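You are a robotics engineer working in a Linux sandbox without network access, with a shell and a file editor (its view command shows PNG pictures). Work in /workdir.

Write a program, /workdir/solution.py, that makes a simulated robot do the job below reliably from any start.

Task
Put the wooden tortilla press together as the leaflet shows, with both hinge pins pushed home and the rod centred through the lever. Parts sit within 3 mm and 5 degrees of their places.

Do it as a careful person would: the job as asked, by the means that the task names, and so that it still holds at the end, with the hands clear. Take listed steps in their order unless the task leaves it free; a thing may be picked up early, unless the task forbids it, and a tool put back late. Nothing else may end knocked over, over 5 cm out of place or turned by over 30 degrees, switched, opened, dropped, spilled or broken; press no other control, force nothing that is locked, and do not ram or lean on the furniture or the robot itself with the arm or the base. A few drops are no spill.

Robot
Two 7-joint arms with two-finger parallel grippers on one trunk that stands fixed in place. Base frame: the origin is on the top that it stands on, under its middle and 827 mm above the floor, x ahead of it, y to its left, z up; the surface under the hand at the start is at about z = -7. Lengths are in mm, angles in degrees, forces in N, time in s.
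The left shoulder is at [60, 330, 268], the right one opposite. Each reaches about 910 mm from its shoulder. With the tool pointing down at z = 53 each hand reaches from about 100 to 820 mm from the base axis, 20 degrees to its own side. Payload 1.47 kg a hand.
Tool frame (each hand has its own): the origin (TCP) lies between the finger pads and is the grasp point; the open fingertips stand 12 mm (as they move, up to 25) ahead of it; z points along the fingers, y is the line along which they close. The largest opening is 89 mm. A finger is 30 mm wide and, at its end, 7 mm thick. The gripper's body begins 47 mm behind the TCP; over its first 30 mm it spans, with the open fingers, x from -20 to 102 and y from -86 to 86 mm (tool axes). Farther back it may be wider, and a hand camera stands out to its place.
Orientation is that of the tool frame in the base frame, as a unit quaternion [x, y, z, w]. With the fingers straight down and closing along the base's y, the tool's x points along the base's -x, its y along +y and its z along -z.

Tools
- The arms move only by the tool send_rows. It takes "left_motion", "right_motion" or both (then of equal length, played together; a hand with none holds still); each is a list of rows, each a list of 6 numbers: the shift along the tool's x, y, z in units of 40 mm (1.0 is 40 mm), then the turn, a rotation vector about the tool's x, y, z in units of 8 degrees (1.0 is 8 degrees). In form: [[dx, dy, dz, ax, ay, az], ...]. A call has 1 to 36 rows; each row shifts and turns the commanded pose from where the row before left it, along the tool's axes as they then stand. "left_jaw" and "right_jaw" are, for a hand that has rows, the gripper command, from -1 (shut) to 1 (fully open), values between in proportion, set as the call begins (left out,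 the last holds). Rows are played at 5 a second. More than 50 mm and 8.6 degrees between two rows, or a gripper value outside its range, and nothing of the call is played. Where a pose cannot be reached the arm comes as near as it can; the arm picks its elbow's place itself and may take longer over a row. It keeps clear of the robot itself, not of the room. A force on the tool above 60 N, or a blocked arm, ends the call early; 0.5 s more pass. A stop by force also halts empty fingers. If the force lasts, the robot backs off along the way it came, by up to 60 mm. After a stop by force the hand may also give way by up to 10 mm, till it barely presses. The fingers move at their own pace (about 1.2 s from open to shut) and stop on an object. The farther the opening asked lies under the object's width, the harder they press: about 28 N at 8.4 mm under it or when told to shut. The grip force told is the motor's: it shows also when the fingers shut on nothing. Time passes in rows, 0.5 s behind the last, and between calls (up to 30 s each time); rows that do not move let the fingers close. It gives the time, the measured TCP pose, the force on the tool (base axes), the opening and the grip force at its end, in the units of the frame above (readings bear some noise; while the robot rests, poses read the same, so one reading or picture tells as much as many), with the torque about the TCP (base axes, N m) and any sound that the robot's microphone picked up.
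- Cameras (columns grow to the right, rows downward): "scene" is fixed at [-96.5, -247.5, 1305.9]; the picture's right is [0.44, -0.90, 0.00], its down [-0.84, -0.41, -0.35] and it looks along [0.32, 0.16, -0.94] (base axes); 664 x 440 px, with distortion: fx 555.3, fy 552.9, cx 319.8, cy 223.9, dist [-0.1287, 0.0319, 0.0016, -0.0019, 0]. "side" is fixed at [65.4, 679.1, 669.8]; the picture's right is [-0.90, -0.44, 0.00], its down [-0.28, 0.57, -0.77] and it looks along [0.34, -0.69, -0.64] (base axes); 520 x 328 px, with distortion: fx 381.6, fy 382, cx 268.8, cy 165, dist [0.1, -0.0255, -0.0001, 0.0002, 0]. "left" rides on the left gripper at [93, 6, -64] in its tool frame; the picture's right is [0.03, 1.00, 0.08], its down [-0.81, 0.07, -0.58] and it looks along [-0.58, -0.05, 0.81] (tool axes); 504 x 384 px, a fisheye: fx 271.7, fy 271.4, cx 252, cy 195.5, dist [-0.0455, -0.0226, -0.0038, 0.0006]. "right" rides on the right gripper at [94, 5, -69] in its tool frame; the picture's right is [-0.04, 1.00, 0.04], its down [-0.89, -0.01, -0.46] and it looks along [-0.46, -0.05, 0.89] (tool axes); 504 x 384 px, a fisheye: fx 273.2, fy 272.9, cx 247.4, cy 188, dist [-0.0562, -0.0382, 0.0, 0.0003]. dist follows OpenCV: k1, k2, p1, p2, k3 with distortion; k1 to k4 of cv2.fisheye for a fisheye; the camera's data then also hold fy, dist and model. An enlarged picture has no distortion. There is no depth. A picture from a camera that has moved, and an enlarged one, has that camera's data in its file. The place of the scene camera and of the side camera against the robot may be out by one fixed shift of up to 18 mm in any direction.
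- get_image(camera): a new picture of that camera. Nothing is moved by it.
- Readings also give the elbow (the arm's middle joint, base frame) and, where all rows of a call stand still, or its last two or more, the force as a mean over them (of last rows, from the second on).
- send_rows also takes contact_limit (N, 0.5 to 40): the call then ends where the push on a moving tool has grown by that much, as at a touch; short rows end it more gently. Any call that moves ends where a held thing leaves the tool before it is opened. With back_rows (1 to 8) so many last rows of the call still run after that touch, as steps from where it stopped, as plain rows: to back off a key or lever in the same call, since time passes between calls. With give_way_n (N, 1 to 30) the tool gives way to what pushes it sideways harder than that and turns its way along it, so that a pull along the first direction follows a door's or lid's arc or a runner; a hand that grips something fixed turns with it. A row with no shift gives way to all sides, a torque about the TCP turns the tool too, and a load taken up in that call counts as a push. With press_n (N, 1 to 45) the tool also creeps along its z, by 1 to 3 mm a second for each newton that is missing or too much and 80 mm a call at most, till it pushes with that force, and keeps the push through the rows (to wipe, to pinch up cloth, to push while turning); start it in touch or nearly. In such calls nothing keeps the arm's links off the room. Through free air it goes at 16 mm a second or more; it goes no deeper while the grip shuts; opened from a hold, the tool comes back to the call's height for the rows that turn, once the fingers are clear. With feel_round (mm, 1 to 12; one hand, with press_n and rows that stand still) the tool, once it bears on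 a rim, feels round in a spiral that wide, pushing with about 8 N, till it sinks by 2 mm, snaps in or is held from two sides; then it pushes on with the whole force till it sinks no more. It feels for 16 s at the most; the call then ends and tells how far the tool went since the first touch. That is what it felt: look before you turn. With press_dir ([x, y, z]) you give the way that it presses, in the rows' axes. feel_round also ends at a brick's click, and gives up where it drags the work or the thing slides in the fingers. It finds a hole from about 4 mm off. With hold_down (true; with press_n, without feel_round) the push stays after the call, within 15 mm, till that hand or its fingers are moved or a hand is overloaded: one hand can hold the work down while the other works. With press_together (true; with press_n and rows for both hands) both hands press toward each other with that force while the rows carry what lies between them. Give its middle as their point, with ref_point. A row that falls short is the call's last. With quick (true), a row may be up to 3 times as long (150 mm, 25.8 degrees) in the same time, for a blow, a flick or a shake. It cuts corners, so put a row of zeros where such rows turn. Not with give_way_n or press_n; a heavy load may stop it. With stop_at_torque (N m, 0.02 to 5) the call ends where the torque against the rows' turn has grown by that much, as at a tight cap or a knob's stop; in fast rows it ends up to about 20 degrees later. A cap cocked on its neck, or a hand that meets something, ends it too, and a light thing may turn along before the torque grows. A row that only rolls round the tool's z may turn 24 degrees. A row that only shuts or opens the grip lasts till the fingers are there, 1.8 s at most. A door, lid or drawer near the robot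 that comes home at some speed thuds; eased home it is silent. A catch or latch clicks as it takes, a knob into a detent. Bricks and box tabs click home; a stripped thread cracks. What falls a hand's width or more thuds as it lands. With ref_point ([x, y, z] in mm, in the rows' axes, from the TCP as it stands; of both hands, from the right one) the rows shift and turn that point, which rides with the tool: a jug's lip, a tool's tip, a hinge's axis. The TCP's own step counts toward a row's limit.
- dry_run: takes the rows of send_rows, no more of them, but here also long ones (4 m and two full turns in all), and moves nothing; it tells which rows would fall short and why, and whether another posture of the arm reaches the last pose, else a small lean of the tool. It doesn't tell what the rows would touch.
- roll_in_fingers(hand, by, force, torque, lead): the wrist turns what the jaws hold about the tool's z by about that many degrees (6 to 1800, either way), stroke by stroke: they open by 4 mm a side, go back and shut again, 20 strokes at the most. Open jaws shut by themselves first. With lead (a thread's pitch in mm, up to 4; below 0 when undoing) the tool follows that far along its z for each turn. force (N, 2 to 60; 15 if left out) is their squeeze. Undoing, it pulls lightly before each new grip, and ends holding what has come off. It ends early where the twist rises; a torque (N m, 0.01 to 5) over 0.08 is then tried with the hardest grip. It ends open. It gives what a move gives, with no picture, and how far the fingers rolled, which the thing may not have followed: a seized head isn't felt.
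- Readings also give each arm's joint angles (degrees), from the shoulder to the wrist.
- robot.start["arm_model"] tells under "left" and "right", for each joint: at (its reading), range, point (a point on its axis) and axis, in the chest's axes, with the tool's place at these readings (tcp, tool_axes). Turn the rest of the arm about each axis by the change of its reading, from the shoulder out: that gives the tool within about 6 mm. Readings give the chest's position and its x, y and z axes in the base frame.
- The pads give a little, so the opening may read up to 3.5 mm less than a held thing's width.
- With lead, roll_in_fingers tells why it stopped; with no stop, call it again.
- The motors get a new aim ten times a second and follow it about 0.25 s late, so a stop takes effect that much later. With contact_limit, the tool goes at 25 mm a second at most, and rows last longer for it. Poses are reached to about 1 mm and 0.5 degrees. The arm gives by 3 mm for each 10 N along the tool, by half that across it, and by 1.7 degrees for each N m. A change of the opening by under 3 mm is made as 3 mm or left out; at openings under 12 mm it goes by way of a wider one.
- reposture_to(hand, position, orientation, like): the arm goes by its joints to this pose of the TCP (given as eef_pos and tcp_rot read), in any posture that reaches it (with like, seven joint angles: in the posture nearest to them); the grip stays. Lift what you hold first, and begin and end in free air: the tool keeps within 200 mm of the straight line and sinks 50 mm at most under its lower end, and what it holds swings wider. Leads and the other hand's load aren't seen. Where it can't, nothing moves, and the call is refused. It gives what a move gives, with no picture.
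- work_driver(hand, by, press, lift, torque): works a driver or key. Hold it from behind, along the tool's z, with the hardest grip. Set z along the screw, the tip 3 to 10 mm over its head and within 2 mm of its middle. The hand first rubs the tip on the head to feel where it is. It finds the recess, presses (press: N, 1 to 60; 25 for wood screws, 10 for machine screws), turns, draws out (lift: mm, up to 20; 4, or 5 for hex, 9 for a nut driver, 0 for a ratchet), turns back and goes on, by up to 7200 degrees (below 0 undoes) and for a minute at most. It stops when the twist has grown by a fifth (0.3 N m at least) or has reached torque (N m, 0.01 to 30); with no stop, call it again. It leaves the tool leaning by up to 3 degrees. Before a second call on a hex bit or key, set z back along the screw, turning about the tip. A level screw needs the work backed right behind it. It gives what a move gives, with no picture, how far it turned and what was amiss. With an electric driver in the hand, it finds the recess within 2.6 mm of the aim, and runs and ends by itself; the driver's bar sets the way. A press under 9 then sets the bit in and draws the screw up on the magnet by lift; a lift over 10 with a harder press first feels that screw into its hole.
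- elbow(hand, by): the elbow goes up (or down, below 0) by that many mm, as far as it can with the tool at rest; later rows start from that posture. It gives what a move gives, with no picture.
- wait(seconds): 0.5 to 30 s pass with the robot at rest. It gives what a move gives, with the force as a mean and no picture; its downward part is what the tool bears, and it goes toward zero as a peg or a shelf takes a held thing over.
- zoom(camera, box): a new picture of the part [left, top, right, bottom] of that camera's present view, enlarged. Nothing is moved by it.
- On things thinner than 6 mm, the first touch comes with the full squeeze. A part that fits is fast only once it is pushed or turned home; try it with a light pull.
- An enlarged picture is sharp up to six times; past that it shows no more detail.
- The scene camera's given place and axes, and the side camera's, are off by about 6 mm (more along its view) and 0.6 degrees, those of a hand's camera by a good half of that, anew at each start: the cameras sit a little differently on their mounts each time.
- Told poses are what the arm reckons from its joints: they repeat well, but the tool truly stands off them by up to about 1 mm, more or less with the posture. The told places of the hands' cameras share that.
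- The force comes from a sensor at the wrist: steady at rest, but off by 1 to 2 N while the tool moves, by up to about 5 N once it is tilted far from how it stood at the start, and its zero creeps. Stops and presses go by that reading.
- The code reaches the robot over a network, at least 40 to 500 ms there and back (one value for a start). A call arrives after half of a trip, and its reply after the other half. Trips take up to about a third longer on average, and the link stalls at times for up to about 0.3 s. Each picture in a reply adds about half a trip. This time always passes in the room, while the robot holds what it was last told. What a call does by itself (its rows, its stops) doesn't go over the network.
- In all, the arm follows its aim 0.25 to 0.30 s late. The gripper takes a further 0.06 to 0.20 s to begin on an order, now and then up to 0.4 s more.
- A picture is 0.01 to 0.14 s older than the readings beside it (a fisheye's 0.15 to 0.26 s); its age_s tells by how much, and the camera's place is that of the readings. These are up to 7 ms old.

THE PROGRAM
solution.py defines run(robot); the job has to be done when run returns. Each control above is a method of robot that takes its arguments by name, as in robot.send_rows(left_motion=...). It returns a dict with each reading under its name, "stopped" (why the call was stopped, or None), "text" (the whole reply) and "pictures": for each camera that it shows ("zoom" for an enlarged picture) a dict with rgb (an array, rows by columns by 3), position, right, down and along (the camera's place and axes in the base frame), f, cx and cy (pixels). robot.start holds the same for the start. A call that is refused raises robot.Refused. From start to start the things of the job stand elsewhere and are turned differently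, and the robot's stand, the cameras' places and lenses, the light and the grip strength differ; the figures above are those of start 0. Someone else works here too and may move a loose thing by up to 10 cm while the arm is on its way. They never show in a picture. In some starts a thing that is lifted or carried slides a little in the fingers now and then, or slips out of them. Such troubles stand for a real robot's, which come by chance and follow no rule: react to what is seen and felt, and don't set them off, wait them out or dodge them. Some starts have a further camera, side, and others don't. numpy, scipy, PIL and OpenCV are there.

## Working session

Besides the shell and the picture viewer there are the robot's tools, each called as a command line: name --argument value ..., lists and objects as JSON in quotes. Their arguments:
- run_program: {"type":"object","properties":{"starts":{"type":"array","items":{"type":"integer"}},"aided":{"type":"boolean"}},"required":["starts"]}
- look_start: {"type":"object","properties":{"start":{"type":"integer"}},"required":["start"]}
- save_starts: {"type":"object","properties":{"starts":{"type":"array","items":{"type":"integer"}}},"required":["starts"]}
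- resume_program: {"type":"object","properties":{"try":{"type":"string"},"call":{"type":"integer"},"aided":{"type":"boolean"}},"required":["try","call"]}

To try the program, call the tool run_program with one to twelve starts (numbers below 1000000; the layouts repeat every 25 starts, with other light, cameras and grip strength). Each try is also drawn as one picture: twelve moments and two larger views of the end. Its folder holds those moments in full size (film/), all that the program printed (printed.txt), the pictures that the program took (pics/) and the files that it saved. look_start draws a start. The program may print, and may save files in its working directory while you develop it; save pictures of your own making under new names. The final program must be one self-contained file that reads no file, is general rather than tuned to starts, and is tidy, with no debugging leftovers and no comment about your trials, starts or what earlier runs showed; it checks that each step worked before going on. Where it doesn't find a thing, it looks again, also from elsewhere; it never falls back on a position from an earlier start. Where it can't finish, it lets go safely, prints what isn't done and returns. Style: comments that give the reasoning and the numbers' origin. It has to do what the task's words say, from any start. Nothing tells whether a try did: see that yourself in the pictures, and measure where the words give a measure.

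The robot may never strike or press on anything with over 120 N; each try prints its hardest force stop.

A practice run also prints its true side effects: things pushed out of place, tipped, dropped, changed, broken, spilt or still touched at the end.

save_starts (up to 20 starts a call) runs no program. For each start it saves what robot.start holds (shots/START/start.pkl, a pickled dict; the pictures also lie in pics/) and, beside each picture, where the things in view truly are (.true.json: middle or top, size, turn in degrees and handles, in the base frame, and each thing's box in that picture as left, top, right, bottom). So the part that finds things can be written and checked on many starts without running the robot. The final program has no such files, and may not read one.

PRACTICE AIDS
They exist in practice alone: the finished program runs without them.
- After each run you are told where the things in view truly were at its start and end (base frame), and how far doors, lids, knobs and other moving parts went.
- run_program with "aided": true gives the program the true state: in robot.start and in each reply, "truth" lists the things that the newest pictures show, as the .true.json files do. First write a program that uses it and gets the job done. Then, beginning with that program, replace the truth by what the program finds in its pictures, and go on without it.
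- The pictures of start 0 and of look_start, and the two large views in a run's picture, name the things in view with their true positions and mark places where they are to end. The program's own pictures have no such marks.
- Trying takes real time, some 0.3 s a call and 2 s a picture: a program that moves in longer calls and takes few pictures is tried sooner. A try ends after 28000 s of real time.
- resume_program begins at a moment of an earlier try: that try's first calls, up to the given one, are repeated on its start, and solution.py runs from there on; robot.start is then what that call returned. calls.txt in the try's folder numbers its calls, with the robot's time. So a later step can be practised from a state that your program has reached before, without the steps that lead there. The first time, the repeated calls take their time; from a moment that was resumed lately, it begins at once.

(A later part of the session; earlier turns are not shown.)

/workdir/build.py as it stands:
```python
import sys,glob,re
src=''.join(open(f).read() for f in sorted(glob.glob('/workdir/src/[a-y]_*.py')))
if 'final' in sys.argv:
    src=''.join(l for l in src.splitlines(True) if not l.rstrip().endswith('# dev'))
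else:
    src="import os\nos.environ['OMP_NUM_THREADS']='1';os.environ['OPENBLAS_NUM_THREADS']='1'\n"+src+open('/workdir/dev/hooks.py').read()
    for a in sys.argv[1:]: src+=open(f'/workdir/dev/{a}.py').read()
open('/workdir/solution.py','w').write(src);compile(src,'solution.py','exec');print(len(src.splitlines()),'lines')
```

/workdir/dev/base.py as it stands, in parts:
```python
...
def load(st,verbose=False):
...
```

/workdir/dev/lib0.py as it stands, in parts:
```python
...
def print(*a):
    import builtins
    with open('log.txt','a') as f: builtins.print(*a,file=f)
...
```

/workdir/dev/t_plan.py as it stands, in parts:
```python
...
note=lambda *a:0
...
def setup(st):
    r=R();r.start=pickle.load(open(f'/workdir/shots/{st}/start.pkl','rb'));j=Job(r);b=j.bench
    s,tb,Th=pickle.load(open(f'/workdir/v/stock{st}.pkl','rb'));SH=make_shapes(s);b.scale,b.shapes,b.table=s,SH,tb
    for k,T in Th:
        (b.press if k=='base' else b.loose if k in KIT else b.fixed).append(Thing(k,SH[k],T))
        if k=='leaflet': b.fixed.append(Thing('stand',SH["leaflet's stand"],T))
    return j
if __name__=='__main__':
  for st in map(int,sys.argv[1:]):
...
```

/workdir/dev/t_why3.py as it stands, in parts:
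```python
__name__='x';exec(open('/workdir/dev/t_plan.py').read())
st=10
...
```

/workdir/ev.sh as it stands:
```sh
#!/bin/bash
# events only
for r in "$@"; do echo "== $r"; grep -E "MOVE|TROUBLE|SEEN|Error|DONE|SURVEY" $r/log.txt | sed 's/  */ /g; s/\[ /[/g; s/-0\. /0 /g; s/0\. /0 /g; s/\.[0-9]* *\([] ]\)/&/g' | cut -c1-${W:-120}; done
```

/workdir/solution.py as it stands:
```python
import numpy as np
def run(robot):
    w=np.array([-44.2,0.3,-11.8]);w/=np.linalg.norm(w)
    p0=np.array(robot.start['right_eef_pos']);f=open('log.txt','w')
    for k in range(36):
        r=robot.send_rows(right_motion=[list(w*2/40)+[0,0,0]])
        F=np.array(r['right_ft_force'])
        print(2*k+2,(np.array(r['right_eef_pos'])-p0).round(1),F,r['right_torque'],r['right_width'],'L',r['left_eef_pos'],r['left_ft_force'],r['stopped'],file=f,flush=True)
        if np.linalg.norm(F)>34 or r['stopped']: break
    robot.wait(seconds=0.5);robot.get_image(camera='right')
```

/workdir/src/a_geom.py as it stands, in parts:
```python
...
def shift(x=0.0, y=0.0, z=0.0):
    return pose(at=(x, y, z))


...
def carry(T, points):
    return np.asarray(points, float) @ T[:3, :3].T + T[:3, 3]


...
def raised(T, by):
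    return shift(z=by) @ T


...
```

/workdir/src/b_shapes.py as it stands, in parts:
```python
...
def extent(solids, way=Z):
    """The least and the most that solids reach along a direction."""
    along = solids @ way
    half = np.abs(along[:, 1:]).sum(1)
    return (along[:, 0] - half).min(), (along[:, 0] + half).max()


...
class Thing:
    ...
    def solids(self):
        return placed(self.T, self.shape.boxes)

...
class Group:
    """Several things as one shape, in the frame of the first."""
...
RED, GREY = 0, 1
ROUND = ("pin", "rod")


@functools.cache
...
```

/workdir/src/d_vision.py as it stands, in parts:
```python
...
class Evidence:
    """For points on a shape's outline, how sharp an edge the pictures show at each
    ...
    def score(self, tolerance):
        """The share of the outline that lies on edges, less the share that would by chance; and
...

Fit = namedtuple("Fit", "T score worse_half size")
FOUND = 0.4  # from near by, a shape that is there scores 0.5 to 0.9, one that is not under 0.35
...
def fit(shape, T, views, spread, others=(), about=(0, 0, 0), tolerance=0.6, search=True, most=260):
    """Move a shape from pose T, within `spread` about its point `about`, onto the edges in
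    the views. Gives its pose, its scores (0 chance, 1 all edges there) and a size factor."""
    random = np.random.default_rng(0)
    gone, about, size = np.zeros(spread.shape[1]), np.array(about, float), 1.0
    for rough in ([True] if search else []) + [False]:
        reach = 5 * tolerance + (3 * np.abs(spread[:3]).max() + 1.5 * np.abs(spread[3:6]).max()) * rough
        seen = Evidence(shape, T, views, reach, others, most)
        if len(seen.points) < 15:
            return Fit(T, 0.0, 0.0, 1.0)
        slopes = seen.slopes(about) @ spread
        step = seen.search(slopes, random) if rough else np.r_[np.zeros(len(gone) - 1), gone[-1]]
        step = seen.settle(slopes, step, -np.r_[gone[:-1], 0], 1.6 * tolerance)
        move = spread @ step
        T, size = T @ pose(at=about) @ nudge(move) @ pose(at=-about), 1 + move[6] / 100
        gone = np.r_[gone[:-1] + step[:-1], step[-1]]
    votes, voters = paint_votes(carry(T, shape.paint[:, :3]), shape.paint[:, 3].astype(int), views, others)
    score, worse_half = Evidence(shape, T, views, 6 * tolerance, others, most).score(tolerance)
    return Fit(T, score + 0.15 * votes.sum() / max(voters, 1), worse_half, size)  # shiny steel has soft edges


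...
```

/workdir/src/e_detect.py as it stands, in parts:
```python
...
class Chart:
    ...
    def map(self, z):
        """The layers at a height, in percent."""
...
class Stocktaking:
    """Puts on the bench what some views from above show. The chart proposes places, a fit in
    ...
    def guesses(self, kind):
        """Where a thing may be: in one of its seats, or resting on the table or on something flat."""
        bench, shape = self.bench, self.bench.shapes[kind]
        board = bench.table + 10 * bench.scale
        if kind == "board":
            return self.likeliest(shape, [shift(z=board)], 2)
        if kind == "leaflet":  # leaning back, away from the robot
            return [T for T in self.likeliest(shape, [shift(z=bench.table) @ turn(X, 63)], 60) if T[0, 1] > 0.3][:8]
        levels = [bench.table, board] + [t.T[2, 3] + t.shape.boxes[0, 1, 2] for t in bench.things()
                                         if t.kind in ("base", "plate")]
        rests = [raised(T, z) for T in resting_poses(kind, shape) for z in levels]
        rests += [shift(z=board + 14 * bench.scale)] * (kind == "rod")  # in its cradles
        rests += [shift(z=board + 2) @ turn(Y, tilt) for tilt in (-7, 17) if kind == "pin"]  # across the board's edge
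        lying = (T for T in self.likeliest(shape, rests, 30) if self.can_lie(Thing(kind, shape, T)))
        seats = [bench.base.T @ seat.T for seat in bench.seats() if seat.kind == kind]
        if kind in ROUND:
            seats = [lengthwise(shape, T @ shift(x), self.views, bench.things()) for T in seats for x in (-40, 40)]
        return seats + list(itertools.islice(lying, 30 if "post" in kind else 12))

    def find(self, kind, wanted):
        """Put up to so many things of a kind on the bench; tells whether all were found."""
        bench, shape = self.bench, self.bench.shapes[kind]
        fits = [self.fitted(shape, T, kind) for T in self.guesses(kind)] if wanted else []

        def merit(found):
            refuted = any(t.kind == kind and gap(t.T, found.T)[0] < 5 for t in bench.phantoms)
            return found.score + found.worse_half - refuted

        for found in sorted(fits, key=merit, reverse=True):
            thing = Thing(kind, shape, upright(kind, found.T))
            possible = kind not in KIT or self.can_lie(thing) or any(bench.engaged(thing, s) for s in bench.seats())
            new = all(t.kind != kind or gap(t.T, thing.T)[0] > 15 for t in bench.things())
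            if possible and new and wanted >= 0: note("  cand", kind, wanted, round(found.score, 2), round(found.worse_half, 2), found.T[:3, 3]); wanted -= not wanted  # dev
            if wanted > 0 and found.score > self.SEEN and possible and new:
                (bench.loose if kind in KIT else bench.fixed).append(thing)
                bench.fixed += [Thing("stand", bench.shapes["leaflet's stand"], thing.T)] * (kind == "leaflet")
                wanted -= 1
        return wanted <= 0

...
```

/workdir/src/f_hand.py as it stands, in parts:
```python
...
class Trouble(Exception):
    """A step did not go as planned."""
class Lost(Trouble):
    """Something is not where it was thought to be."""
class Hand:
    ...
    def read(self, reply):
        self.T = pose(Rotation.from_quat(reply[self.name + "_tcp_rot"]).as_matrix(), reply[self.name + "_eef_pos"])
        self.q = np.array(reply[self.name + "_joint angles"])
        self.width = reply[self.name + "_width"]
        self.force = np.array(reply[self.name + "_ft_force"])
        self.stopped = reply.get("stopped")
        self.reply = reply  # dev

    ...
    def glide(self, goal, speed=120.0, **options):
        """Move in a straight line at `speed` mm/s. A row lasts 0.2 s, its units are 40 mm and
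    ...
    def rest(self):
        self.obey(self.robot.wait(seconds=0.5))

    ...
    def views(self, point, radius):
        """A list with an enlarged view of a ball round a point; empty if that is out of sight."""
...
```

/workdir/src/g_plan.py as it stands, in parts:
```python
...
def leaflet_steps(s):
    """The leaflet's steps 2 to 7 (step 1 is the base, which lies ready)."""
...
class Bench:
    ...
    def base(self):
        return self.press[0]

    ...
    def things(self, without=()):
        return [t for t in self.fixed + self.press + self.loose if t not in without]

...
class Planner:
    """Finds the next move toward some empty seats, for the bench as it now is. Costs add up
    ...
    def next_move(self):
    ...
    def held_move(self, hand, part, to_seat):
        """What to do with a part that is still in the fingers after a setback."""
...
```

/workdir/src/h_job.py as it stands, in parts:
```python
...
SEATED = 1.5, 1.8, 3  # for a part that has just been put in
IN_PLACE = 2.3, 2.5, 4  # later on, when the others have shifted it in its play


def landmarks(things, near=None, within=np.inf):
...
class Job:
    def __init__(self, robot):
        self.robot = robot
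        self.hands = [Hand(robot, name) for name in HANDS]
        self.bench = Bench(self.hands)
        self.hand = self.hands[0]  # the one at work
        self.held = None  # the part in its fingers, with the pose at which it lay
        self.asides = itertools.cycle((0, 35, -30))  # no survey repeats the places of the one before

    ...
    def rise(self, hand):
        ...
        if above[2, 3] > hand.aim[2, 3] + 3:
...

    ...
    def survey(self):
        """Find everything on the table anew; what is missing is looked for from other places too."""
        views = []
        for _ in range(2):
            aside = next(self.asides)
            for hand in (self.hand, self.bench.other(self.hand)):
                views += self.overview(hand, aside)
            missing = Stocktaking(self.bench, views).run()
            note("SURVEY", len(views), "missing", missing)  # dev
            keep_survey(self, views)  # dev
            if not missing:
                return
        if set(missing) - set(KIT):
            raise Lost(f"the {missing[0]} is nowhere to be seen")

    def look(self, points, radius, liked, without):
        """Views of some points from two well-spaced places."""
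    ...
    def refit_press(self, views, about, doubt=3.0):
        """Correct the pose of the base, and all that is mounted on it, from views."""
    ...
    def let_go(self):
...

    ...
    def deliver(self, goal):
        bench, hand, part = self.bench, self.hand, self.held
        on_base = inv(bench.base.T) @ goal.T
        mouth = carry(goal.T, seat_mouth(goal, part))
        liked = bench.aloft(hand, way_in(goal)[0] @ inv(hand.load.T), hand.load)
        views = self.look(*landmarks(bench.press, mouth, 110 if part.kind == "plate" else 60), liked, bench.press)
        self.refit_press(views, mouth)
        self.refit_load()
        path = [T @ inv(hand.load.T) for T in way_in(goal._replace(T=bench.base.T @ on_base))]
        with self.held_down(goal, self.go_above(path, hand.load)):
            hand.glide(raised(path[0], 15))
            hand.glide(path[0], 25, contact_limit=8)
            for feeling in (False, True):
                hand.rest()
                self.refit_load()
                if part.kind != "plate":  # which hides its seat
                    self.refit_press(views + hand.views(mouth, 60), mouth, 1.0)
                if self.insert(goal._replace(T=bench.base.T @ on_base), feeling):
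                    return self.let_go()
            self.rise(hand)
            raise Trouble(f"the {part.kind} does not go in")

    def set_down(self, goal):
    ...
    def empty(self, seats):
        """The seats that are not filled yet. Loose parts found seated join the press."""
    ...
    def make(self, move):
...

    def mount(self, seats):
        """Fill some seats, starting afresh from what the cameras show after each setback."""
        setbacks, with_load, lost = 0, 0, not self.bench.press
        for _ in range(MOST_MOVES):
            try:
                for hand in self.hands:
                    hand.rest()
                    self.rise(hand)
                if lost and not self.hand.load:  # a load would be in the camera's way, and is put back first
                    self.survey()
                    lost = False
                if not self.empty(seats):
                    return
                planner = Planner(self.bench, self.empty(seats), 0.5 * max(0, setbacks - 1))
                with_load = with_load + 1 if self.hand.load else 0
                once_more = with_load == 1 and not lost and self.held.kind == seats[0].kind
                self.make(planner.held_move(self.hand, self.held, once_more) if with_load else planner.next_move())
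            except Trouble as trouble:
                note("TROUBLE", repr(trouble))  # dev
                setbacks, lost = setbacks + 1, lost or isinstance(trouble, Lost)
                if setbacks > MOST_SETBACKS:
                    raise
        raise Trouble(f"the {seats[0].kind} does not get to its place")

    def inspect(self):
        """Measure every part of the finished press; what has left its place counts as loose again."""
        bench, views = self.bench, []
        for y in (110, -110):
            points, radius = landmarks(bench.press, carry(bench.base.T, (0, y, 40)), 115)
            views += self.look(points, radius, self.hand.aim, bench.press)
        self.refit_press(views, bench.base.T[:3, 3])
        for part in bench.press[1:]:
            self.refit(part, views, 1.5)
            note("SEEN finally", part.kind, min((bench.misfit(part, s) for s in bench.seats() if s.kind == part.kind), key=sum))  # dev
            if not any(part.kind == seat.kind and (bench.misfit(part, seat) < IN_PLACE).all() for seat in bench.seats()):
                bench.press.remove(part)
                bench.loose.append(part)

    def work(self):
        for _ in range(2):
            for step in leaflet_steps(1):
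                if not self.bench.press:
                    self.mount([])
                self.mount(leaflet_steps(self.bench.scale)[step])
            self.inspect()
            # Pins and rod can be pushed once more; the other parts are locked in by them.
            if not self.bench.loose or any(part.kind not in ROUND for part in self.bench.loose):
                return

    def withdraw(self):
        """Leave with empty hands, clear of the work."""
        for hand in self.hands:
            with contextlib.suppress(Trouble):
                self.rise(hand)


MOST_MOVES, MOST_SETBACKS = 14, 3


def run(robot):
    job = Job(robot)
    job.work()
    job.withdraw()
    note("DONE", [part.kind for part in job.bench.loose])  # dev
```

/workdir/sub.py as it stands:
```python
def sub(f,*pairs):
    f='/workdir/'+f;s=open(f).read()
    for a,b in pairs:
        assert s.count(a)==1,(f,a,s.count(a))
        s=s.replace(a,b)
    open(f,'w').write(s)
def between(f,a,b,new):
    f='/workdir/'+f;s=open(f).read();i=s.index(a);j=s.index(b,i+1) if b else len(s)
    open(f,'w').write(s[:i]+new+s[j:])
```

View /workdir/v/a.jpg

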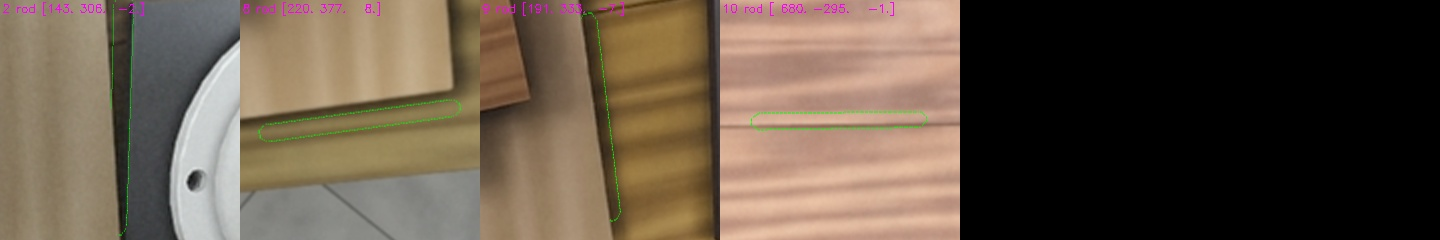

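```bash
cd /workdir && python - <<'E'
from sub import *
sub('src/e_detect.py',
("""            refuted = any(t.kind == kind and gap(t.T, found.T)[0] < 5 for t in bench.phantoms)
            return found.score + found.worse_half - refuted
""","""            refuted = any(t.kind == kind and gap(t.T, found.T)[0] < 5 for t in bench.phantoms)
            # Joints and shadows look like the rod, too, but go on beyond its ends.
            beyond = [Evidence(shape, found.T @ shift(x), self.views, 6, bench.things(), 60).score(1.2)[0]
                      for x in (-95, 95) if kind == "rod"]
            if kind == "rod": note("   rod", found.T[:3, 3], round(found.score, 2), round(found.worse_half, 2), np.array(beyond))  # dev
            return found.score + found.worse_half - refuted - sum(beyond)
"""))
E
cat > dev/t_det3.py <<'E'
exec(open('/workdir/dev/t_plan.py').read().split("if __name__")[0])
L=[];note=lambda *a:L.append(a)
for st in map(int,sys.argv[1:]):
    j=setup(st);b=j.bench;b.loose=[t for t in b.loose if t.kind in('plate','lever','pin')]
    V,tr=load(st);V=[v for v in V if v.tag=='survey'];S=Stocktaking(b,V);L.clear();S.find('rod',1)
    c=[t for t in tr if 'rod' in t['name']][0]['centre']
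    R_=sorted([(a[2]+a[3]-a[4].sum(),a) for a in L if a[0]=='   rod'],key=lambda x:-x[0])
    tru=[r for r in R_ if np.linalg.norm(r[1][1]-c)<6][:1];fal=[r for r in R_ if np.linalg.norm(r[1][1]-c)>=6][:2]
    print(st,*[f"{'T' if i<len(tru) else 'F'} {m:.2f} ({a[2]} {a[3]} {a[4]} d{np.linalg.norm(a[1]-c):.0f})" for i,(m,a) in enumerate(tru+fal)])
E
(python dev/t_det3.py 0 1 2 3 4 5 > /tmp/a.txt 2>&1 & python dev/t_det3.py 6 7 8 9 10 11 > /tmp/b.txt 2>&1; wait); cat /tmp/a.txt /tmp/b.txt
```

```text
0 T 0.57 (0.53 0.12 [-0.    0.08] d1) F 0.39 (0.13 0.13 [-0.01 -0.12] d263) F 0.34 (0.11 0.1 [-0.04 -0.1 ] d276)
1 T 1.40 (0.86 0.65 [0.08 0.03] d2) F 0.65 (0.69 0.17 [0.17 0.04] d570) F 0.57 (0.67 0.17 [0.03 0.24] d606)
2 T 0.91 (0.69 0.2 [-0.01 -0.01] d2) F 1.15 (0.69 0.51 [-0.03  0.08] d565) F 0.54 (0.61 0.01 [-0.28  0.36] d537)
3 T 1.01 (0.6 0.42 [0.   0.01] d2) F 1.77 (0.92 0.87 [0.02 0.01] d547) F 0.79 (0.51 0.35 [-0.11  0.18] d224)
4 T 0.82 (0.61 0.2 [ 0.   -0.01] d1) F 0.98 (0.98 0.98 [0.98 0.  ] d305) F 0.46 (0.42 -0.03 [-0.03 -0.04] d10)
5 T 1.02 (0.72 0.4 [0.04 0.06] d2) F 1.65 (0.93 0.89 [0.01 0.16] d462) F 0.78 (0.68 0.38 [0.18 0.1 ] d449)
6 T 1.11 (0.71 0.41 [-0.01  0.01] d2) F 0.60 (0.38 0.31 [0.   0.09] d531) F 0.28 (0.22 0.11 [0.03 0.03] d209)
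7 T 1.20 (0.78 0.48 [0.   0.06] d1) F 0.93 (0.67 0.65 [0.03 0.36] d615) F 0.83 (0.44 0.47 [0.05 0.03] d602)
8 T 0.58 (0.52 0.08 [0.   0.02] d2) F 0.96 (0.99 0.99 [0.99 0.03] d585) F 0.96 (0.99 0.99 [0.03 0.99] d575)
9 T 0.91 (0.65 0.23 [-0.01 -0.02] d2) F 1.01 (0.76 0.85 [0.31 0.3 ] d670) F 0.76 (0.47 0.46 [-0.11  0.28] d684)
10 T 0.90 (0.59 0.37 [0.02 0.05] d4) F 0.53 (0.67 0.11 [0.22 0.03] d619) F 0.41 (0.32 0.06 [-0.   -0.03] d13)
11 T 0.97 (0.69 0.29 [0.01 0.  ] d2) F 0.91 (0.45 0.45 [ 0.26 -0.27] d669) F 0.67 (0.39 0.32 [ 0.17 -0.13] d661)
```

```bash
cd /workdir && python - <<'E'
from sub import *
between('src/e_detect.py',"            # Joints and shadows look like the rod","        for found in sorted(fits, key=merit",
"""            # A shadow can look just like the rod, but it does not lie in the cradles.
            cradled = any(np.linalg.norm(carry(t.T, CRADLES * bench.scale) - found.T[:3, 3]) < 20
                          for t in bench.fixed if (t.kind, kind) == ("board", "rod"))
            if kind == "rod": note("   rod", found.T[:3, 3], round(found.score, 2), round(found.worse_half, 2), np.array([-found.paint / 2]))  # dev
            return found.score + found.worse_half + found.paint / 2 + cradled - 2 * refuted

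""")
sub('src/e_detect.py',
("shift(z=board + 14 * bench.scale)] * (kind == \"rod\")  # in its cradles","shift(z=board + CRADLES[2] * bench.scale)] * (kind == \"rod\")"))
sub('src/b_shapes.py',('ROUND = ("pin", "rod")\n','ROUND = ("pin", "rod")\nCRADLES = np.array([280, -130, 14])  # the middle of the rod in its cradles, on the board\n'))
sub('src/d_vision.py',('"T score worse_half size"','"T score worse_half paint size"'),("Fit(T, 0.0, 0.0, 1.0)","Fit(T, 0.0, 0.0, 0.0, 1.0)"),
("""    return Fit(T, score + 0.15 * votes.sum() / max(voters, 1), worse_half, size)  # shiny steel has soft edges
""","""    paint = votes.sum() / max(voters, 1)
    return Fit(T, score + 0.15 * paint, worse_half, paint, size)  # shiny steel has soft edges
"""))
E
sed -i "s/if t.kind in('plate','lever','pin')/if t.kind!='rod'/" dev/t_det3.py
(python dev/t_det3.py 0 1 2 3 4 5 > /tmp/a.txt 2>&1 & python dev/t_det3.py 6 7 8 9 10 11 > /tmp/b.txt 2>&1; wait); cat /tmp/a.txt /tmp/b.txt
```

```text
0 T 1.15 (0.53 0.12 [-0.5] d1) F 0.48 (0.36 -0.14 [-0.26] d11) F -0.10 (0.13 0.13 [0.36] d263)
1 T 2.01 (0.86 0.65 [-0.5] d2) F 1.33 (0.69 0.17 [-0.47] d570) F 1.33 (0.67 0.17 [-0.49] d606)
2 T 1.39 (0.69 0.2 [-0.5] d2) F 1.26 (0.67 0.09 [-0.5] d704) F 1.20 (0.65 0.05 [-0.5] d698)
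3 T 1.52 (0.6 0.42 [-0.5] d2) F 1.79 (0.92 0.87 [-0.] d547) F 1.13 (0.54 0.37 [-0.22] d242)
4 T 1.31 (0.61 0.2 [-0.5] d1) F 1.96 (0.98 0.98 [-0.] d305) F 1.07 (0.65 0.42 [-0.] d413)
5 T 1.62 (0.72 0.4 [-0.5] d2) F 1.82 (0.93 0.89 [-0.] d462) F 1.06 (0.68 0.38 [-0.] d449)
6 T 1.62 (0.71 0.41 [-0.5] d2) F 1.97 (0.99 0.98 [-0.] d64) F 0.94 (0.55 -0.09 [-0.48] d148)
7 T 1.76 (0.78 0.48 [-0.5] d1) F 1.20 (0.64 0.06 [-0.5] d613) F 1.03 (0.52 0.01 [-0.5] d576)
8 T 1.09 (0.52 0.08 [-0.49] d2) F 1.98 (0.99 0.99 [-0.] d545) F 1.98 (0.99 0.99 [-0.] d575)
9 T 1.38 (0.65 0.23 [-0.5] d2) F 1.12 (0.76 0.86 [0.5] d663) F 1.11 (0.76 0.85 [0.5] d670)
10 T 1.46 (0.59 0.37 [-0.5] d4) F 1.28 (0.67 0.11 [-0.5] d619) F 1.02 (0.64 0.56 [0.18] d448)
11 T 1.56 (0.74 0.32 [-0.5] d3) F 0.93 (0.53 -0.09 [-0.49] d530) F 0.89 (0.53 -0.12 [-0.48] d137)
```

```bash
cd /workdir && python - <<'E'
from sub import *
between('src/h_job.py','    def mount(self, seats):','    def inspect(self):','''    def mount(self, seats):
        """Fill some seats, starting afresh from what the cameras show after each setback."""
        setbacks = with_load = 0
        for _ in range(MOST_MOVES):
            try:
                for hand in self.hands:
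                    hand.rest()
                    self.rise(hand)
                if self.lost and not self.hand.load:  # a load would be in the camera's way, and is put back first
                    self.survey()
                if not self.empty(seats):
                    return
                planner = Planner(self.bench, self.empty(seats), 0.5 * max(0, setbacks - 1))
                with_load = with_load + 1 if self.hand.load else 0
                once_more = with_load == 1 and not self.lost and self.held.kind == seats[0].kind
                self.make(planner.held_move(self.hand, self.held, once_more) if with_load else planner.next_move())
            except Trouble as trouble:
                note("TROUBLE", repr(trouble))  # dev
                setbacks, self.lost = setbacks + 1, self.lost or isinstance(trouble, Lost)
                if setbacks > MOST_SETBACKS:
                    raise
        raise Trouble("a part does not get to its place")

''')
between('src/h_job.py','    def work(self):',None,'''    def work(self):
        for _ in range(3):
            self.mount([])  # only takes stock, where that is needed
            for seats in leaflet_steps(self.bench.scale).values():
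                self.mount(seats)
            try:
                self.inspect()
            except Trouble:
                note("TROUBLE in inspect", traceback.format_exc(1)[-80:])  # dev
                self.lost = True
            # Pins and rod can be pushed once more; the other parts are locked in by them.
            if not self.lost and not self.bench.loose or any(part.kind not in ROUND for part in self.bench.loose):
                return

    def withdraw(self):
        """Leave with empty hands, clear of the work. A load for which no place can be
        planned is lowered where it is, till it bears."""
        hand = self.hand
        with contextlib.suppress(Trouble):
            if hand.load:
                self.rise(hand)
                self.set_down(Planner(self.bench, []).held_move(hand, self.held, False).goal)
        with contextlib.suppress(Trouble):
            if hand.load:
                lowest = extent(hand.solids(hand.aim, hand.width, hand.load))[0]
                hand.glide(raised(hand.aim, self.bench.table - lowest - 3), 25, contact_limit=4)
                self.let_go()
        for hand in self.hands:
            with contextlib.suppress(Trouble):
                self.rise(hand)

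    def undone(self):
        steps = leaflet_steps(self.bench.scale)
        return [step for step, seats in steps.items() if not self.bench.press or self.empty(seats)]


def run(robot):
    job = Job(robot)
    try:
        job.work()
    except (Trouble, robot.Refused) as trouble:
        print("Giving up:", trouble)
    finally:
        job.withdraw()
    note("DONE", job.undone())  # dev
    if job.undone():
        print("Not done:", "; ".join(job.undone()))
    elif job.lost:
        print("Not done: the last check of the finished press")
''')
sub('src/h_job.py',
("IN_PLACE = 2.3, 2.5, 4  # later on, when the others have shifted it in its play\n","IN_PLACE = 2.3, 2.5, 4  # later on, when the others have shifted it in its play\nMOST_MOVES, MOST_SETBACKS = 14, 4  # for each step of the leaflet\n"),
("        self.asides =","        self.lost = True  # whether the bench has to be surveyed before the next move\n        self.asides ="),
("""            if not missing:
                return
        if set(missing) - set(KIT):
            raise Lost(f"the {missing[0]} is nowhere to be seen")
""","""            if not missing:
                break
        if set(missing) - set(KIT):
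            raise Lost(f"the {missing[0]} is nowhere to be seen")
        self.lost = False
"""),
("""                    self.refit_press(views + hand.views(mouth, 60), mouth, 1.0)
""","""                    last = hand.views(mouth, 60)
                    self.refit_press(views + last, mouth, 1.0)
                    note("  last view", len(Evidence(Group(bench.press), bench.base.T, last, 5, bench.things(bench.press)).points), Evidence(Group(bench.press), bench.base.T, last, 5, bench.things(bench.press)).score(0.9))  # dev
"""))
E
python build.py
```

```text
2003 lines
```

run_program --starts '[0,10,3,4]' --aided true

```text
start 0: the program ran to its end; ended at 888 s after 595 calls; force stops 0; side effects: none; picture: runs/025_start0/film.png
truly, at the start (base frame, mm): press base middle [342.0, 4.0, 18.0], turned -93.0 degrees; short hinge post middle [293.0, -333.0, 27.0], turned -133.0 degrees; tall lever post middle [190.0, -150.0, 49.0], turned -149.0 degrees; hinge pin middle [373.0, 351.0, 10.0], turned -23.0 degrees; short hinge post middle [511.0, -56.0, 27.0], turned 40.0 degrees; tall lever post middle [433.0, -362.0, 49.0], turned 95.0 degrees; hinge pin middle [425.0, -227.0, 10.0], turned -131.0 degrees; pressing plate middle [290.0, 215.0, 26.0], turned 83.0 degrees; press lever middle [340.0, -137.0, 14.0], turned 88.0 degrees; lever rod middle [211.0, -267.0, 17.0], turned 87.0 degrees; tortilla press board middle [352.0, 3.0, 6.0], turned -93.0 degrees; tortilla press leaflet middle [689.0, -62.0, 126.0], turned -98.0 degrees
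truly, at the end (base frame, mm): press base middle [343.0, 2.0, 18.0], turned -93.0 degrees; short hinge post middle [448.0, -71.0, 39.0], turned 87.0 degrees; tall lever post middle [190.0, -151.0, 49.0], turned -149.0 degrees; hinge pin middle [455.0, 60.0, 47.0], turned 87.0 degrees; short hinge post middle [455.0, 63.0, 39.0], turned 87.0 degrees; tall lever post middle [433.0, -362.0, 49.0], turned 95.0 degrees; hinge pin middle [421.0, -223.0, 10.0], turned -134.0 degrees; pressing plate middle [363.0, 0.0, 56.0], turned -93.0 degrees; press lever middle [340.0, -138.0, 14.0], turned 88.0 degrees; lever rod middle [211.0, -268.0, 17.0], turned 87.0 degrees; tortilla press leaflet middle [689.0, -62.0, 126.0], turned -98.0 degrees; tortilla press board middle [352.0, 3.0, 6.0], turned -93.0 degrees
truly, parts that move: mill setting screw turns from 0 (shut) to 180 (open) degrees: 40.7 at the start, 40.7 to 40.7 on the way, 40.7 at the end
Giving up: no hand can bring a pin to its place
Not done: hinge pins pushed home; tall posts in the close-set mortises; lever between the tall posts; rod centred through the lever

start 10: the program ran to its end; ended at 1251 s after 765 calls; force stops 0; side effects: none; picture: runs/025_start10/film.png
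truly, at the start (base frame, mm): press base middle [340.0, 3.0, 23.0], turned -96.0 degrees; short hinge post middle [353.0, -299.0, 32.0], turned 140.0 degrees; tall lever post middle [201.0, -200.0, 54.0], turned -137.0 degrees; hinge pin middle [461.0, 334.0, 15.0], turned -149.0 degrees; short hinge post middle [501.0, -380.0, 32.0], turned -112.0 degrees; tall lever post middle [435.0, -338.0, 54.0], turned -35.0 degrees; hinge pin middle [509.0, -153.0, 15.0], turned -93.0 degrees; pressing plate middle [301.0, 225.0, 31.0], turned -6.0 degrees; press lever middle [352.0, -149.0, 19.0], turned 90.0 degrees; lever rod middle [233.0, -299.0, 22.0], turned 92.0 degrees; tortilla press board middle [349.0, -16.0, 11.0], turned -88.0 degrees; tortilla press leaflet middle [713.0, 22.0, 131.0], turned -85.0 degrees
truly, at the end (base frame, mm): press base middle [348.0, 22.0, 23.0], turned -94.0 degrees; short hinge post middle [452.0, -53.0, 44.0], turned -95.0 degrees; tall lever post middle [205.0, -188.0, 54.0], turned -137.0 degrees; hinge pin middle [462.0, 79.0, 51.0], turned 86.0 degrees; short hinge post middle [462.0, 81.0, 44.0], turned 86.0 degrees; tall lever post middle [440.0, -325.0, 54.0], turned -34.0 degrees; hinge pin middle [453.0, -50.0, 51.0], turned -95.0 degrees; pressing plate middle [368.0, 21.0, 61.0], turned -94.0 degrees; press lever middle [356.0, -137.0, 19.0], turned 90.0 degrees; lever rod middle [238.0, -287.0, 22.0], turned 93.0 degrees; tortilla press board middle [353.0, -3.0, 11.0], turned -87.0 degrees; tortilla press leaflet middle [713.0, 22.0, 131.0], turned -85.0 degrees
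Giving up: a part does not get to its place
Not done: hinge pins pushed home; tall posts in the close-set mortises; lever between the tall posts; rod centred through the lever

start 3: the program ran to its end; ended at 1678 s after 1128 calls; force stops 0; side effects: none; picture: runs/025_start3/film.png
truly, at the start (base frame, mm): press base middle [369.0, 65.0, 20.0], turned -82.0 degrees; short hinge post middle [289.0, -325.0, 28.0], turned -163.0 degrees; tall lever post middle [350.0, -277.0, 50.0], turned -170.0 degrees; hinge pin middle [434.0, 351.0, 12.0], turned -90.0 degrees; short hinge post middle [522.0, -304.0, 28.0], turned 20.0 degrees; tall lever post middle [602.0, -270.0, 12.0], turned -140.0 degrees; hinge pin middle [466.0, -229.0, 12.0], turned 138.0 degrees; pressing plate middle [235.0, 284.0, 27.0], turned 95.0 degrees; press lever middle [395.0, -95.0, 16.0], turned 105.0 degrees; lever rod middle [244.0, -250.0, 18.0], turned -84.0 degrees; tortilla press leaflet middle [691.0, -37.0, 128.0], turned -86.0 degrees; tortilla press board middle [341.0, 35.0, 7.0], turned -84.0 degrees
truly, at the end (base frame, mm): press base middle [370.0, 66.0, 20.0], turned -82.0 degrees; short hinge post middle [485.0, 15.0, 40.0], turned 97.0 degrees; tall lever post middle [265.0, 29.0, 62.0], turned 98.0 degrees; hinge pin middle [468.0, 144.0, 47.0], turned 98.0 degrees; short hinge post middle [468.0, 146.0, 40.0], turned 98.0 degrees; tall lever post middle [261.0, -181.0, 21.0], turned -90.0 degrees; hinge pin middle [485.0, 17.0, 47.0], turned -83.0 degrees; pressing plate middle [389.0, 69.0, 57.0], turned -83.0 degrees; press lever middle [396.0, -94.0, 16.0], turned 105.0 degrees; lever rod middle [245.0, -249.0, 18.0], turned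 -84.0 degrees; tortilla press leaflet middle [691.0, -37.0, 128.0], turned -86.0 degrees; tortilla press board middle [341.0, 36.0, 7.0], turned -84.0 degrees
truly, parts that move: mill crank turns from 0 (shut) to 360 (open) degrees: -0 at the start, -0 to -0 on the way, -0 at the end; mill setting screw turns from 0 (shut) to 180 (open) degrees: 14.7 at the start, 14.7 to 14.7 on the way, 14.7 at the end; nutcracker lever turns from 0 (shut) to 100 (open) degrees: 100 at the start, 100 to 100 on the way, 100 at the end
Giving up: the base is nowhere to be seen
Not done: tall posts in the close-set mortises; lever between the tall posts; rod centred through the lever

start 4: the program ran to its end; ended at 1180 s after 750 calls; force stops 0; side effects: none; picture: runs/025_start4/film.png
truly, at the start (base frame, mm): press base middle [364.0, 5.0, 22.0], turned -95.0 degrees; short hinge post middle [449.0, -196.0, 30.0], turned -54.0 degrees; tall lever post middle [545.0, 23.0, 42.0], turned -114.0 degrees; hinge pin middle [611.0, 249.0, 5.0], turned -63.0 degrees; short hinge post middle [293.0, -211.0, 30.0], turned -88.0 degrees; tall lever post middle [141.0, -131.0, 8.0], turned 148.0 degrees; hinge pin middle [423.0, -366.0, 12.0], turned -56.0 degrees; pressing plate middle [349.0, 267.0, 29.0], turned 68.0 degrees; press lever middle [502.0, -293.0, 18.0], turned -7.0 degrees; lever rod middle [230.0, -247.0, 21.0], turned 85.0 degrees; tortilla press board middle [374.0, 4.0, 10.0], turned -95.0 degrees; tortilla press leaflet middle [682.0, -135.0, 131.0], turned -96.0 degrees
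truly, at the end (base frame, mm): press base middle [364.0, 4.0, 22.0], turned -95.0 degrees; short hinge post middle [473.0, 58.0, 42.0], turned 85.0 degrees; tall lever post middle [545.0, 23.0, 42.0], turned -114.0 degrees; hinge pin middle [473.0, 56.0, 48.0], turned 86.0 degrees; short hinge post middle [462.0, -69.0, 42.0], turned -95.0 degrees; tall lever post middle [141.0, -131.0, 8.0], turned 148.0 degrees; hinge pin middle [422.0, -367.0, 12.0], turned -55.0 degrees; pressing plate middle [384.0, 1.0, 58.0], turned -95.0 degrees; press lever middle [502.0, -293.0, 18.0], turned -7.0 degrees; lever rod middle [230.0, -247.0, 21.0], turned 85.0 degrees; tortilla press leaflet middle [682.0, -135.0, 131.0], turned -96.0 degrees; tortilla press board middle [374.0, 4.0, 10.0], turned -95.0 degrees
truly, parts that move: mill setting screw turns from 0 (shut) to 180 (open) degrees: 128.1 at the start, 128.1 to 128.1 on the way, 128.1 at the end
Giving up: the pin is not where it was
Not done: hinge pins pushed home; tall posts in the close-set mortises; lever between the tall posts; rod centred through the lever
```

```bash
cd /workdir; W=150 ./ev.sh runs/025_start0 runs/025_start10
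```

```text
== runs/025_start0
 198 SURVEY 18 missing []
 230 MOVE short post right 0.58 [510.29 -56.85 52.95] -> [454.51 64.75 38.87] True lean 0 0 [0 0 25.99] [0 1. -0.] 39.7264
 315 SEEN short post [0.11 0.2 0.27]
 318 MOVE short post left 2.61 [289.61 -330.64 52.54] -> [448.3 -69.14 39.05] True lean 15 15 [0 -3.69 25.51] [0 -0.97 -0.26] 39.7264
 434 SEEN short post [0.35 0.38 0.45]
 440 MOVE plate right 2.38 [308.86 212.15 54.74] -> [363.73 2.16 55.35] True lean 0 0 [0 -20.27 29.15] [1. 0 -0.] 43.680800000000005
 538 SEEN plate [0.02 0.16 0.13]
 551 MOVE pin left 3.09 [401.95 342.63 36.74] -> [455.26 61.21 46.18] True lean 16 0 [-32.22 -5.2 22.92] [-1. 0 -0.] 33.7948
 767 SEEN pin [25.79 3.24 3.8 ]
 770 MOVE pin left 0.57 [459.41 136.25 56.82] -> [455.76 61.79 45.87] True lean 4 0 [-47.73 0 17.33] [-1. 0 -0.] 0
 884 SEEN pin [0.44 0.25 0.84]
 888 MOVE pin right 4.2 [414.88 -257.86 39.05] -> [448.82 -67.68 46.38] True lean 31 0 [-32.22 -12.62 25.35] [-1. 0 -0.] 33.7948
 932 TROUBLE Lost('the fingers missed the pin')
1054 SURVEY 18 missing []
1061 TROUBLE Lost('no hand can bring a pin to its place')
1198 SURVEY 18 missing []
1199 MOVE pin right 4.7 [413.85 -256.99 39.47] -> [448.08 -69.24 46.34] True lean 31 30 [-32.22 -12.62 25.35] [1. 0 -0.] 33.7948
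1249 TROUBLE Lost('the fingers missed the pin')
1360 SURVEY 18 missing []
1361 MOVE pin right 4.95 [412.52 -255.67 39.25] -> [447.91 -69.34 46.6 ] True lean 31 30 [-32.22 -12.62 25.35] [-1. 0 -0.] 33.7948
1419 TROUBLE Lost('the fingers missed the pin')
1539 SURVEY 18 missing []
1546 TROUBLE Lost('no hand can bring a pin to its place')
1546 DONE ['hinge pins pushed home', 'tall posts in the close-set mortises', 'lever between the tall posts', 'rod centred through the lever']
== runs/025_start10
 198 SURVEY 18 missing []
 231 MOVE short post right 0.73 [498.9 -381.88 56.99] -> [455.6 59.81 42.29] True lean 0 0 [0 0 26.13] [0 1. -0.] 39.870400000000004
 328 SEEN short post [0.02 0.13 0.32]
 331 MOVE short post right 1.75 [353.9 -297.5 57.28] -> [442.54 -76.04 42.66] True lean 15 15 [0 -3.69 25.65] [0 -0.97 -0.26] 39.870400000000004
 433 SEEN short post [0.39 0.28 0.32]
 440 MOVE plate right 1.08 [299.07 205.68 59.34] -> [360.6 1.11 59.69] True lean 0 0 [0 -20.39 29.15] [-1. 0 -0.] 43.848800000000004
 468 TROUBLE Lost('a part slipped out of the fingers')
 591 SURVEY 18 missing []
 591 MOVE plate left 1.85 [302.48 202.04 62.13] -> [360.32 1.33 60.32] True lean 15 15 [3.66 -20.39 32.25] [0.97 0 -0.26] 43.848800000000004
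 735 SEEN plate [0.08 1.42 0.58]
 751 MOVE pin left 2.68 [433.97 321. 35.92] -> [455.8 57.01 50.55] True lean 6 0 [-32.32 0 18.38] [1. 0 -0.] 33.9028
 955 SEEN pin [0.5 0.69 0.98]
 961 MOVE pin right 2.85 [507.33 -184.67 35.66] -> [443.26 -73.21 51.01] True lean 6 0 [-32.32 0 18.38] [-1. 0 -0.] 33.9028
1181 SEEN pin [5.85 0.17 0.36]
1185 MOVE pin right 0.74 [437.07 -124.51 68.13] -> [442.84 -71.11 50.43] True lean 0 0 [-47.92 0 17.33] [-1. 0 -0.] 0
1302 SEEN pin [3.49 1.02 0.9 ]
1307 MOVE pin right 0.58 [439.14 -113.86 66.9 ] -> [443.91 -69.68 50.41] True lean 0 0 [-47.92 0 17.33] [-1. 0 -0.] 0
1412 SEEN pin [3.2 1.43 0.3 ]
1416 MOVE pin right 0.58 [439.45 -112.33 66.85] -> [444.41 -67.87 50.76] True lean 0 0 [-47.92 0 17.33] [-1. 0 -0.] 0
1522 SEEN pin [3.2 2.67 3.77]
1526 MOVE pin right 0.59 [440.6 -109.73 68.12] -> [445.02 -66.39 50.39] True lean 3 0 [-47.92 0 17.33] [-1. 0 -0.] 0
1625 SEEN pin [3.49 2.91 3.4 ]
1630 MOVE pin right 0.59 [441.19 -107.65 68.04] -> [445.61 -64.51 50.72] True lean 3 0 [-47.92 0 17.33] [-1. 0 -0.] 0
1724 SEEN pin [3.24 1.32 1.41]
1728 MOVE pin right 0.58 [442.05 -106.78 67.13] -> [446.39 -62.31 50.67] True lean 0 0 [-47.92 0 17.33] [-1. 0 -0.] 0
1823 SEEN pin [3.59 0.89 0.35]
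1827 MOVE pin right 0.58 [442.6 -104.64 67.08] -> [447.34 -60.54 50.45] True lean 0 0 [-47.92 0 17.33] [-1. 0 -0.] 0
1923 SEEN pin [3.26 0.83 0.09]
1927 MOVE pin right 0.58 [443.58 -102.92 67.23] -> [448.17 -58.48 50.56] True lean 0 0 [-47.92 0 17.33] [-1. 0 -0.] 0
2027 SEEN pin [2.62 3.26 4.75]
2031 MOVE pin right 0.6 [444.89 -100.25 68.84] -> [448.81 -56.66 50.78] True lean 5 0 [-47.92 0 17.33] [-1. 0 -0.] 0
2122 SEEN pin [3.25 0.81 0.83]
2126 MOVE pin right 0.58 [445.58 -99.07 67.12] -> [449.62 -54.57 50.44] True lean 0 0 [-47.92 0 17.33] [-1. 0 -0.] 0
2226 SEEN pin [3.17 0.95 0.15]
2230 MOVE pin right 0.58 [446.53 -97.45 67.23] -> [450.63 -52.88 50.81] True lean 0 0 [-47.92 0 17.33] [-1. 0 -0.] 0
2326 SEEN pin [3.28 0.98 1.42]
2330 MOVE pin right 0.58 [447.88 -96. 67.86] -> [451.45 -51.51 51.09] True lean 0 0 [-47.92 0 17.33] [-1. 0 -0.] 0
2429 SEEN pin [3.17 0.81 0.23]
2429 DONE ['hinge pins pushed home', 'tall posts in the close-set mortises', 'lever between the tall posts', 'rod centred through the lever']
```

```bash
cd /workdir && W=150 ./ev.sh runs/025_start3 runs/025_start4
```

```text
== runs/025_start3
 197 SURVEY 18 missing []
 230 MOVE short post right 0.68 [521.01 -302.44 53.07] -> [466.49 146.1 39.14] True lean 0 0 [0 0 25.66] [0 -1. -0.] 39.3904
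 404 SEEN short post [0.68 0.36 0.32]
 407 MOVE short post left 2.88 [287.66 -323.01 53.09] -> [482.28 13.94 39.53] True lean 0 0 [0 0 25.27] [1. 0 -0.] 49.1364
 514 SEEN short post [1.07 0.76 0.2 ]
 520 MOVE plate right 2.62 [255.37 287.43 56.43] -> [388.91 68.93 56.02] True lean 0 0 [0 -19.98 29.15] [1. 0 -0.] 43.288799999999995
 731 SEEN plate [1.35 3.77 1.98]
 735 MOVE plate right 0.89 [371.56 60.25 85.33] -> [388.93 65.31 55.02] True lean 1 0 [0 -19.98 29.15] [1. 0 -0.] 43.288799999999995
 921 TROUBLE Trouble('the plate does not go in')
 926 MOVE plate right 0.18 [371.94 63.14 87.6 ] -> [388.27 67.26 55.68] True lean 7 6 [-2.58 -19.77 31.13] [0.99 0 0.11] 0
1063 SEEN plate [0.86 2.37 1.08]
1067 MOVE plate right 0.94 [369.97 61.39 85.76] -> [388.55 65.92 55.67] True lean 1 0 [0 -19.98 29.15] [1. 0 -0.] 43.288799999999995
1180 SEEN plate [0.72 0.74 0.27]
1191 MOVE pin left 2.72 [439.2 322.33 38.26] -> [466.84 140.94 45.51] True lean 16 0 [-32. -5.23 23. ] [-1. 0 -0.] 33.5428
1419 SEEN pin [0.05 0.87 0.81]
1424 MOVE pin right 4.74 [435.6 -207.25 38.66] -> [483.86 14.79 47.43] True lean 17 21 [-38.03 -5.23 23.03] [-0.97 0.07 -0.25] 33.5428
1649 SEEN pin [1.59 0.49 1.48]
1653 MOVE pin right 0.6 [488. -29.01 63.39] -> [483.56 16.41 46.37] True lean 0 0 [-47.27 0 17.33] [-1. 0 -0.] 0
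1760 SEEN pin [1.38 0.23 0.6 ]
1767 MOVE tall post right 1.44 [186.07 -13.09 95.95] -> [257.68 74.87 60.27] True lean 0 0 [0 0 47.13] [0 -1. -0.] 35.492000000000004
1779 TROUBLE Lost('the tall post is not where it was')
1890 SURVEY 18 missing []
1891 MOVE tall post left 1.13 [349.07 -271.75 95.52] -> [264.6 31.01 60.67] True lean 15 15 [0 3.7 46.64] [0 -0.97 0.26] 35.492000000000004
2004 SEEN tall post [1.51 0.66 0.3 ]
2006 MOVE tall post left 0.72 [265.67 28.91 109.11] -> [265.85 29.62 60.46] True lean 0 0 [0 0 47.13] [0 -1. -0.] 35.492000000000004
2084 SEEN tall post [1.39 0.8 0.23]
2087 MOVE tall post right 5.02 [626. -298.93 26.47] -> [259.35 74.15 59.71] True lean 30 60 [0 15.49 39.98] [0 -0.5 0.87] 35.492000000000004
2168 TROUBLE Lost('the base is not where it was')
2176 MOVE tall post right 1.4 [628.31 -301.28 27.32] -> [260 -180 21.51] False lean 30 31 [0.11 15.63 42. ] [0 -0.51 0.86] 0
2216 SEEN tall post None
2306 SURVEY 18 missing ['base']
2400 SURVEY 36 missing ['base']
2400 TROUBLE Lost('the base is nowhere to be seen')
2494 SURVEY 18 missing ['base']
2604 SURVEY 36 missing []
2604 MOVE tall post right 5.57 [298.93 -178.62 36.51] -> [249.62 76.08 58.67] True lean 30 61 [0 15.49 39.98] [0 -0.5 0.87] 35.492000000000004
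2678 TROUBLE Lost('the base is not where it was')
2682 MOVE tall post right 1.37 [301. -180.19 36.9 ] -> [260.45 -180.2 21.39] False lean 30 30 [0 15.54 40.53] [0 -0.5 0.86] 0
2721 SEEN tall post None
2801 SURVEY 18 missing ['base']
2884 SURVEY 36 missing ['base']
2884 TROUBLE Lost('the base is nowhere to be seen')
2884 DONE ['tall posts in the close-set mortises', 'lever between the tall posts', 'rod centred through the lever']
== runs/025_start4
 196 SURVEY 18 missing ['plate', 'lever']
 352 SURVEY 36 missing []
 385 MOVE short post left 0.86 [448.62 -194.79 56.69] -> [471.99 60.48 42.94] True lean 0 0 [0 0 24.73] [0 1. -0.] 38.4424
 507 SEEN short post [0.14 0.57 0.59]
 511 MOVE short post left 0.76 [292.21 -210.54 56.5 ] -> [463.73 -67.89 42.21] True lean 0 0 [0 0 24.73] [0 -1. -0.] 38.4424
 599 SEEN short post [0.32 0.38 0.09]
 605 MOVE plate left 2.3 [366.86 262.2 62.7 ] -> [384.36 1.9 57.87] True lean 15 15 [3.68 -19.17 32.24] [0.97 0 -0.26] 42.1828
 694 SEEN plate [0.26 1.91 0.73]
 698 MOVE plate left 0.75 [365.66 2.95 88.44] -> [383.39 2.92 58.81] True lean 1 0 [0 -19.17 29.14] [1. 0 -0.] 42.1828
 784 SEEN plate [0.03 1.41 0.78]
 794 MOVE pin left 2.84 [623.05 222.27 29.63] -> [472. 56.08 49.69] True lean 6 0 [-31.39 0 18.89] [-1. 0 -0.] 32.8318
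 825 TROUBLE Lost('a part slipped out of the fingers')
 934 SURVEY 18 missing ['lever']
1075 SURVEY 36 missing ['lever']
1077 MOVE pin left 3.27 [228.68 -198.97 47.76] -> [471.57 57.3 49.55] True lean 19 15 [-37.41 -5.3 23.27] [0.97 -0.07 0.25] 32.8318
1116 TROUBLE Lost('the pin is not where it was')
1229 SURVEY 18 missing []
1238 TROUBLE Lost('no hand can bring a pin to its place')
1369 SURVEY 18 missing ['lever']
1504 SURVEY 36 missing ['lever']
1524 MOVE pin left 8.18 [229.89 -245.21 42.65] -> [420 0 66.2] False lean 10 9 [9.42 0 23. ] [-0.97 0 -0.26] 23.480800000000002
1574 TROUBLE Lost('the pin is not where it was')
1685 SURVEY 18 missing []
1690 MOVE pin left 3.46 [595.06 283.51 29.68] -> [471.7 57.31 49.4 ] True lean 6 15 [-31.39 0 18.89] [-1. 0 -0.] 32.8318
1889 SEEN pin [0.14 0.9 1.52]
1901 MOVE pin right 9.34 [418.97 -371.18 35.02] -> [420 0 65.21] False lean 22 17 [-3.26 5.02 24.74] [-0.97 -0.07 -0.25] 23.480800000000002
1930 TROUBLE Lost('the pin is not where it was')
1930 DONE ['hinge pins pushed home', 'tall posts in the close-set mortises', 'lever between the tall posts', 'rod centred through the lever']
```

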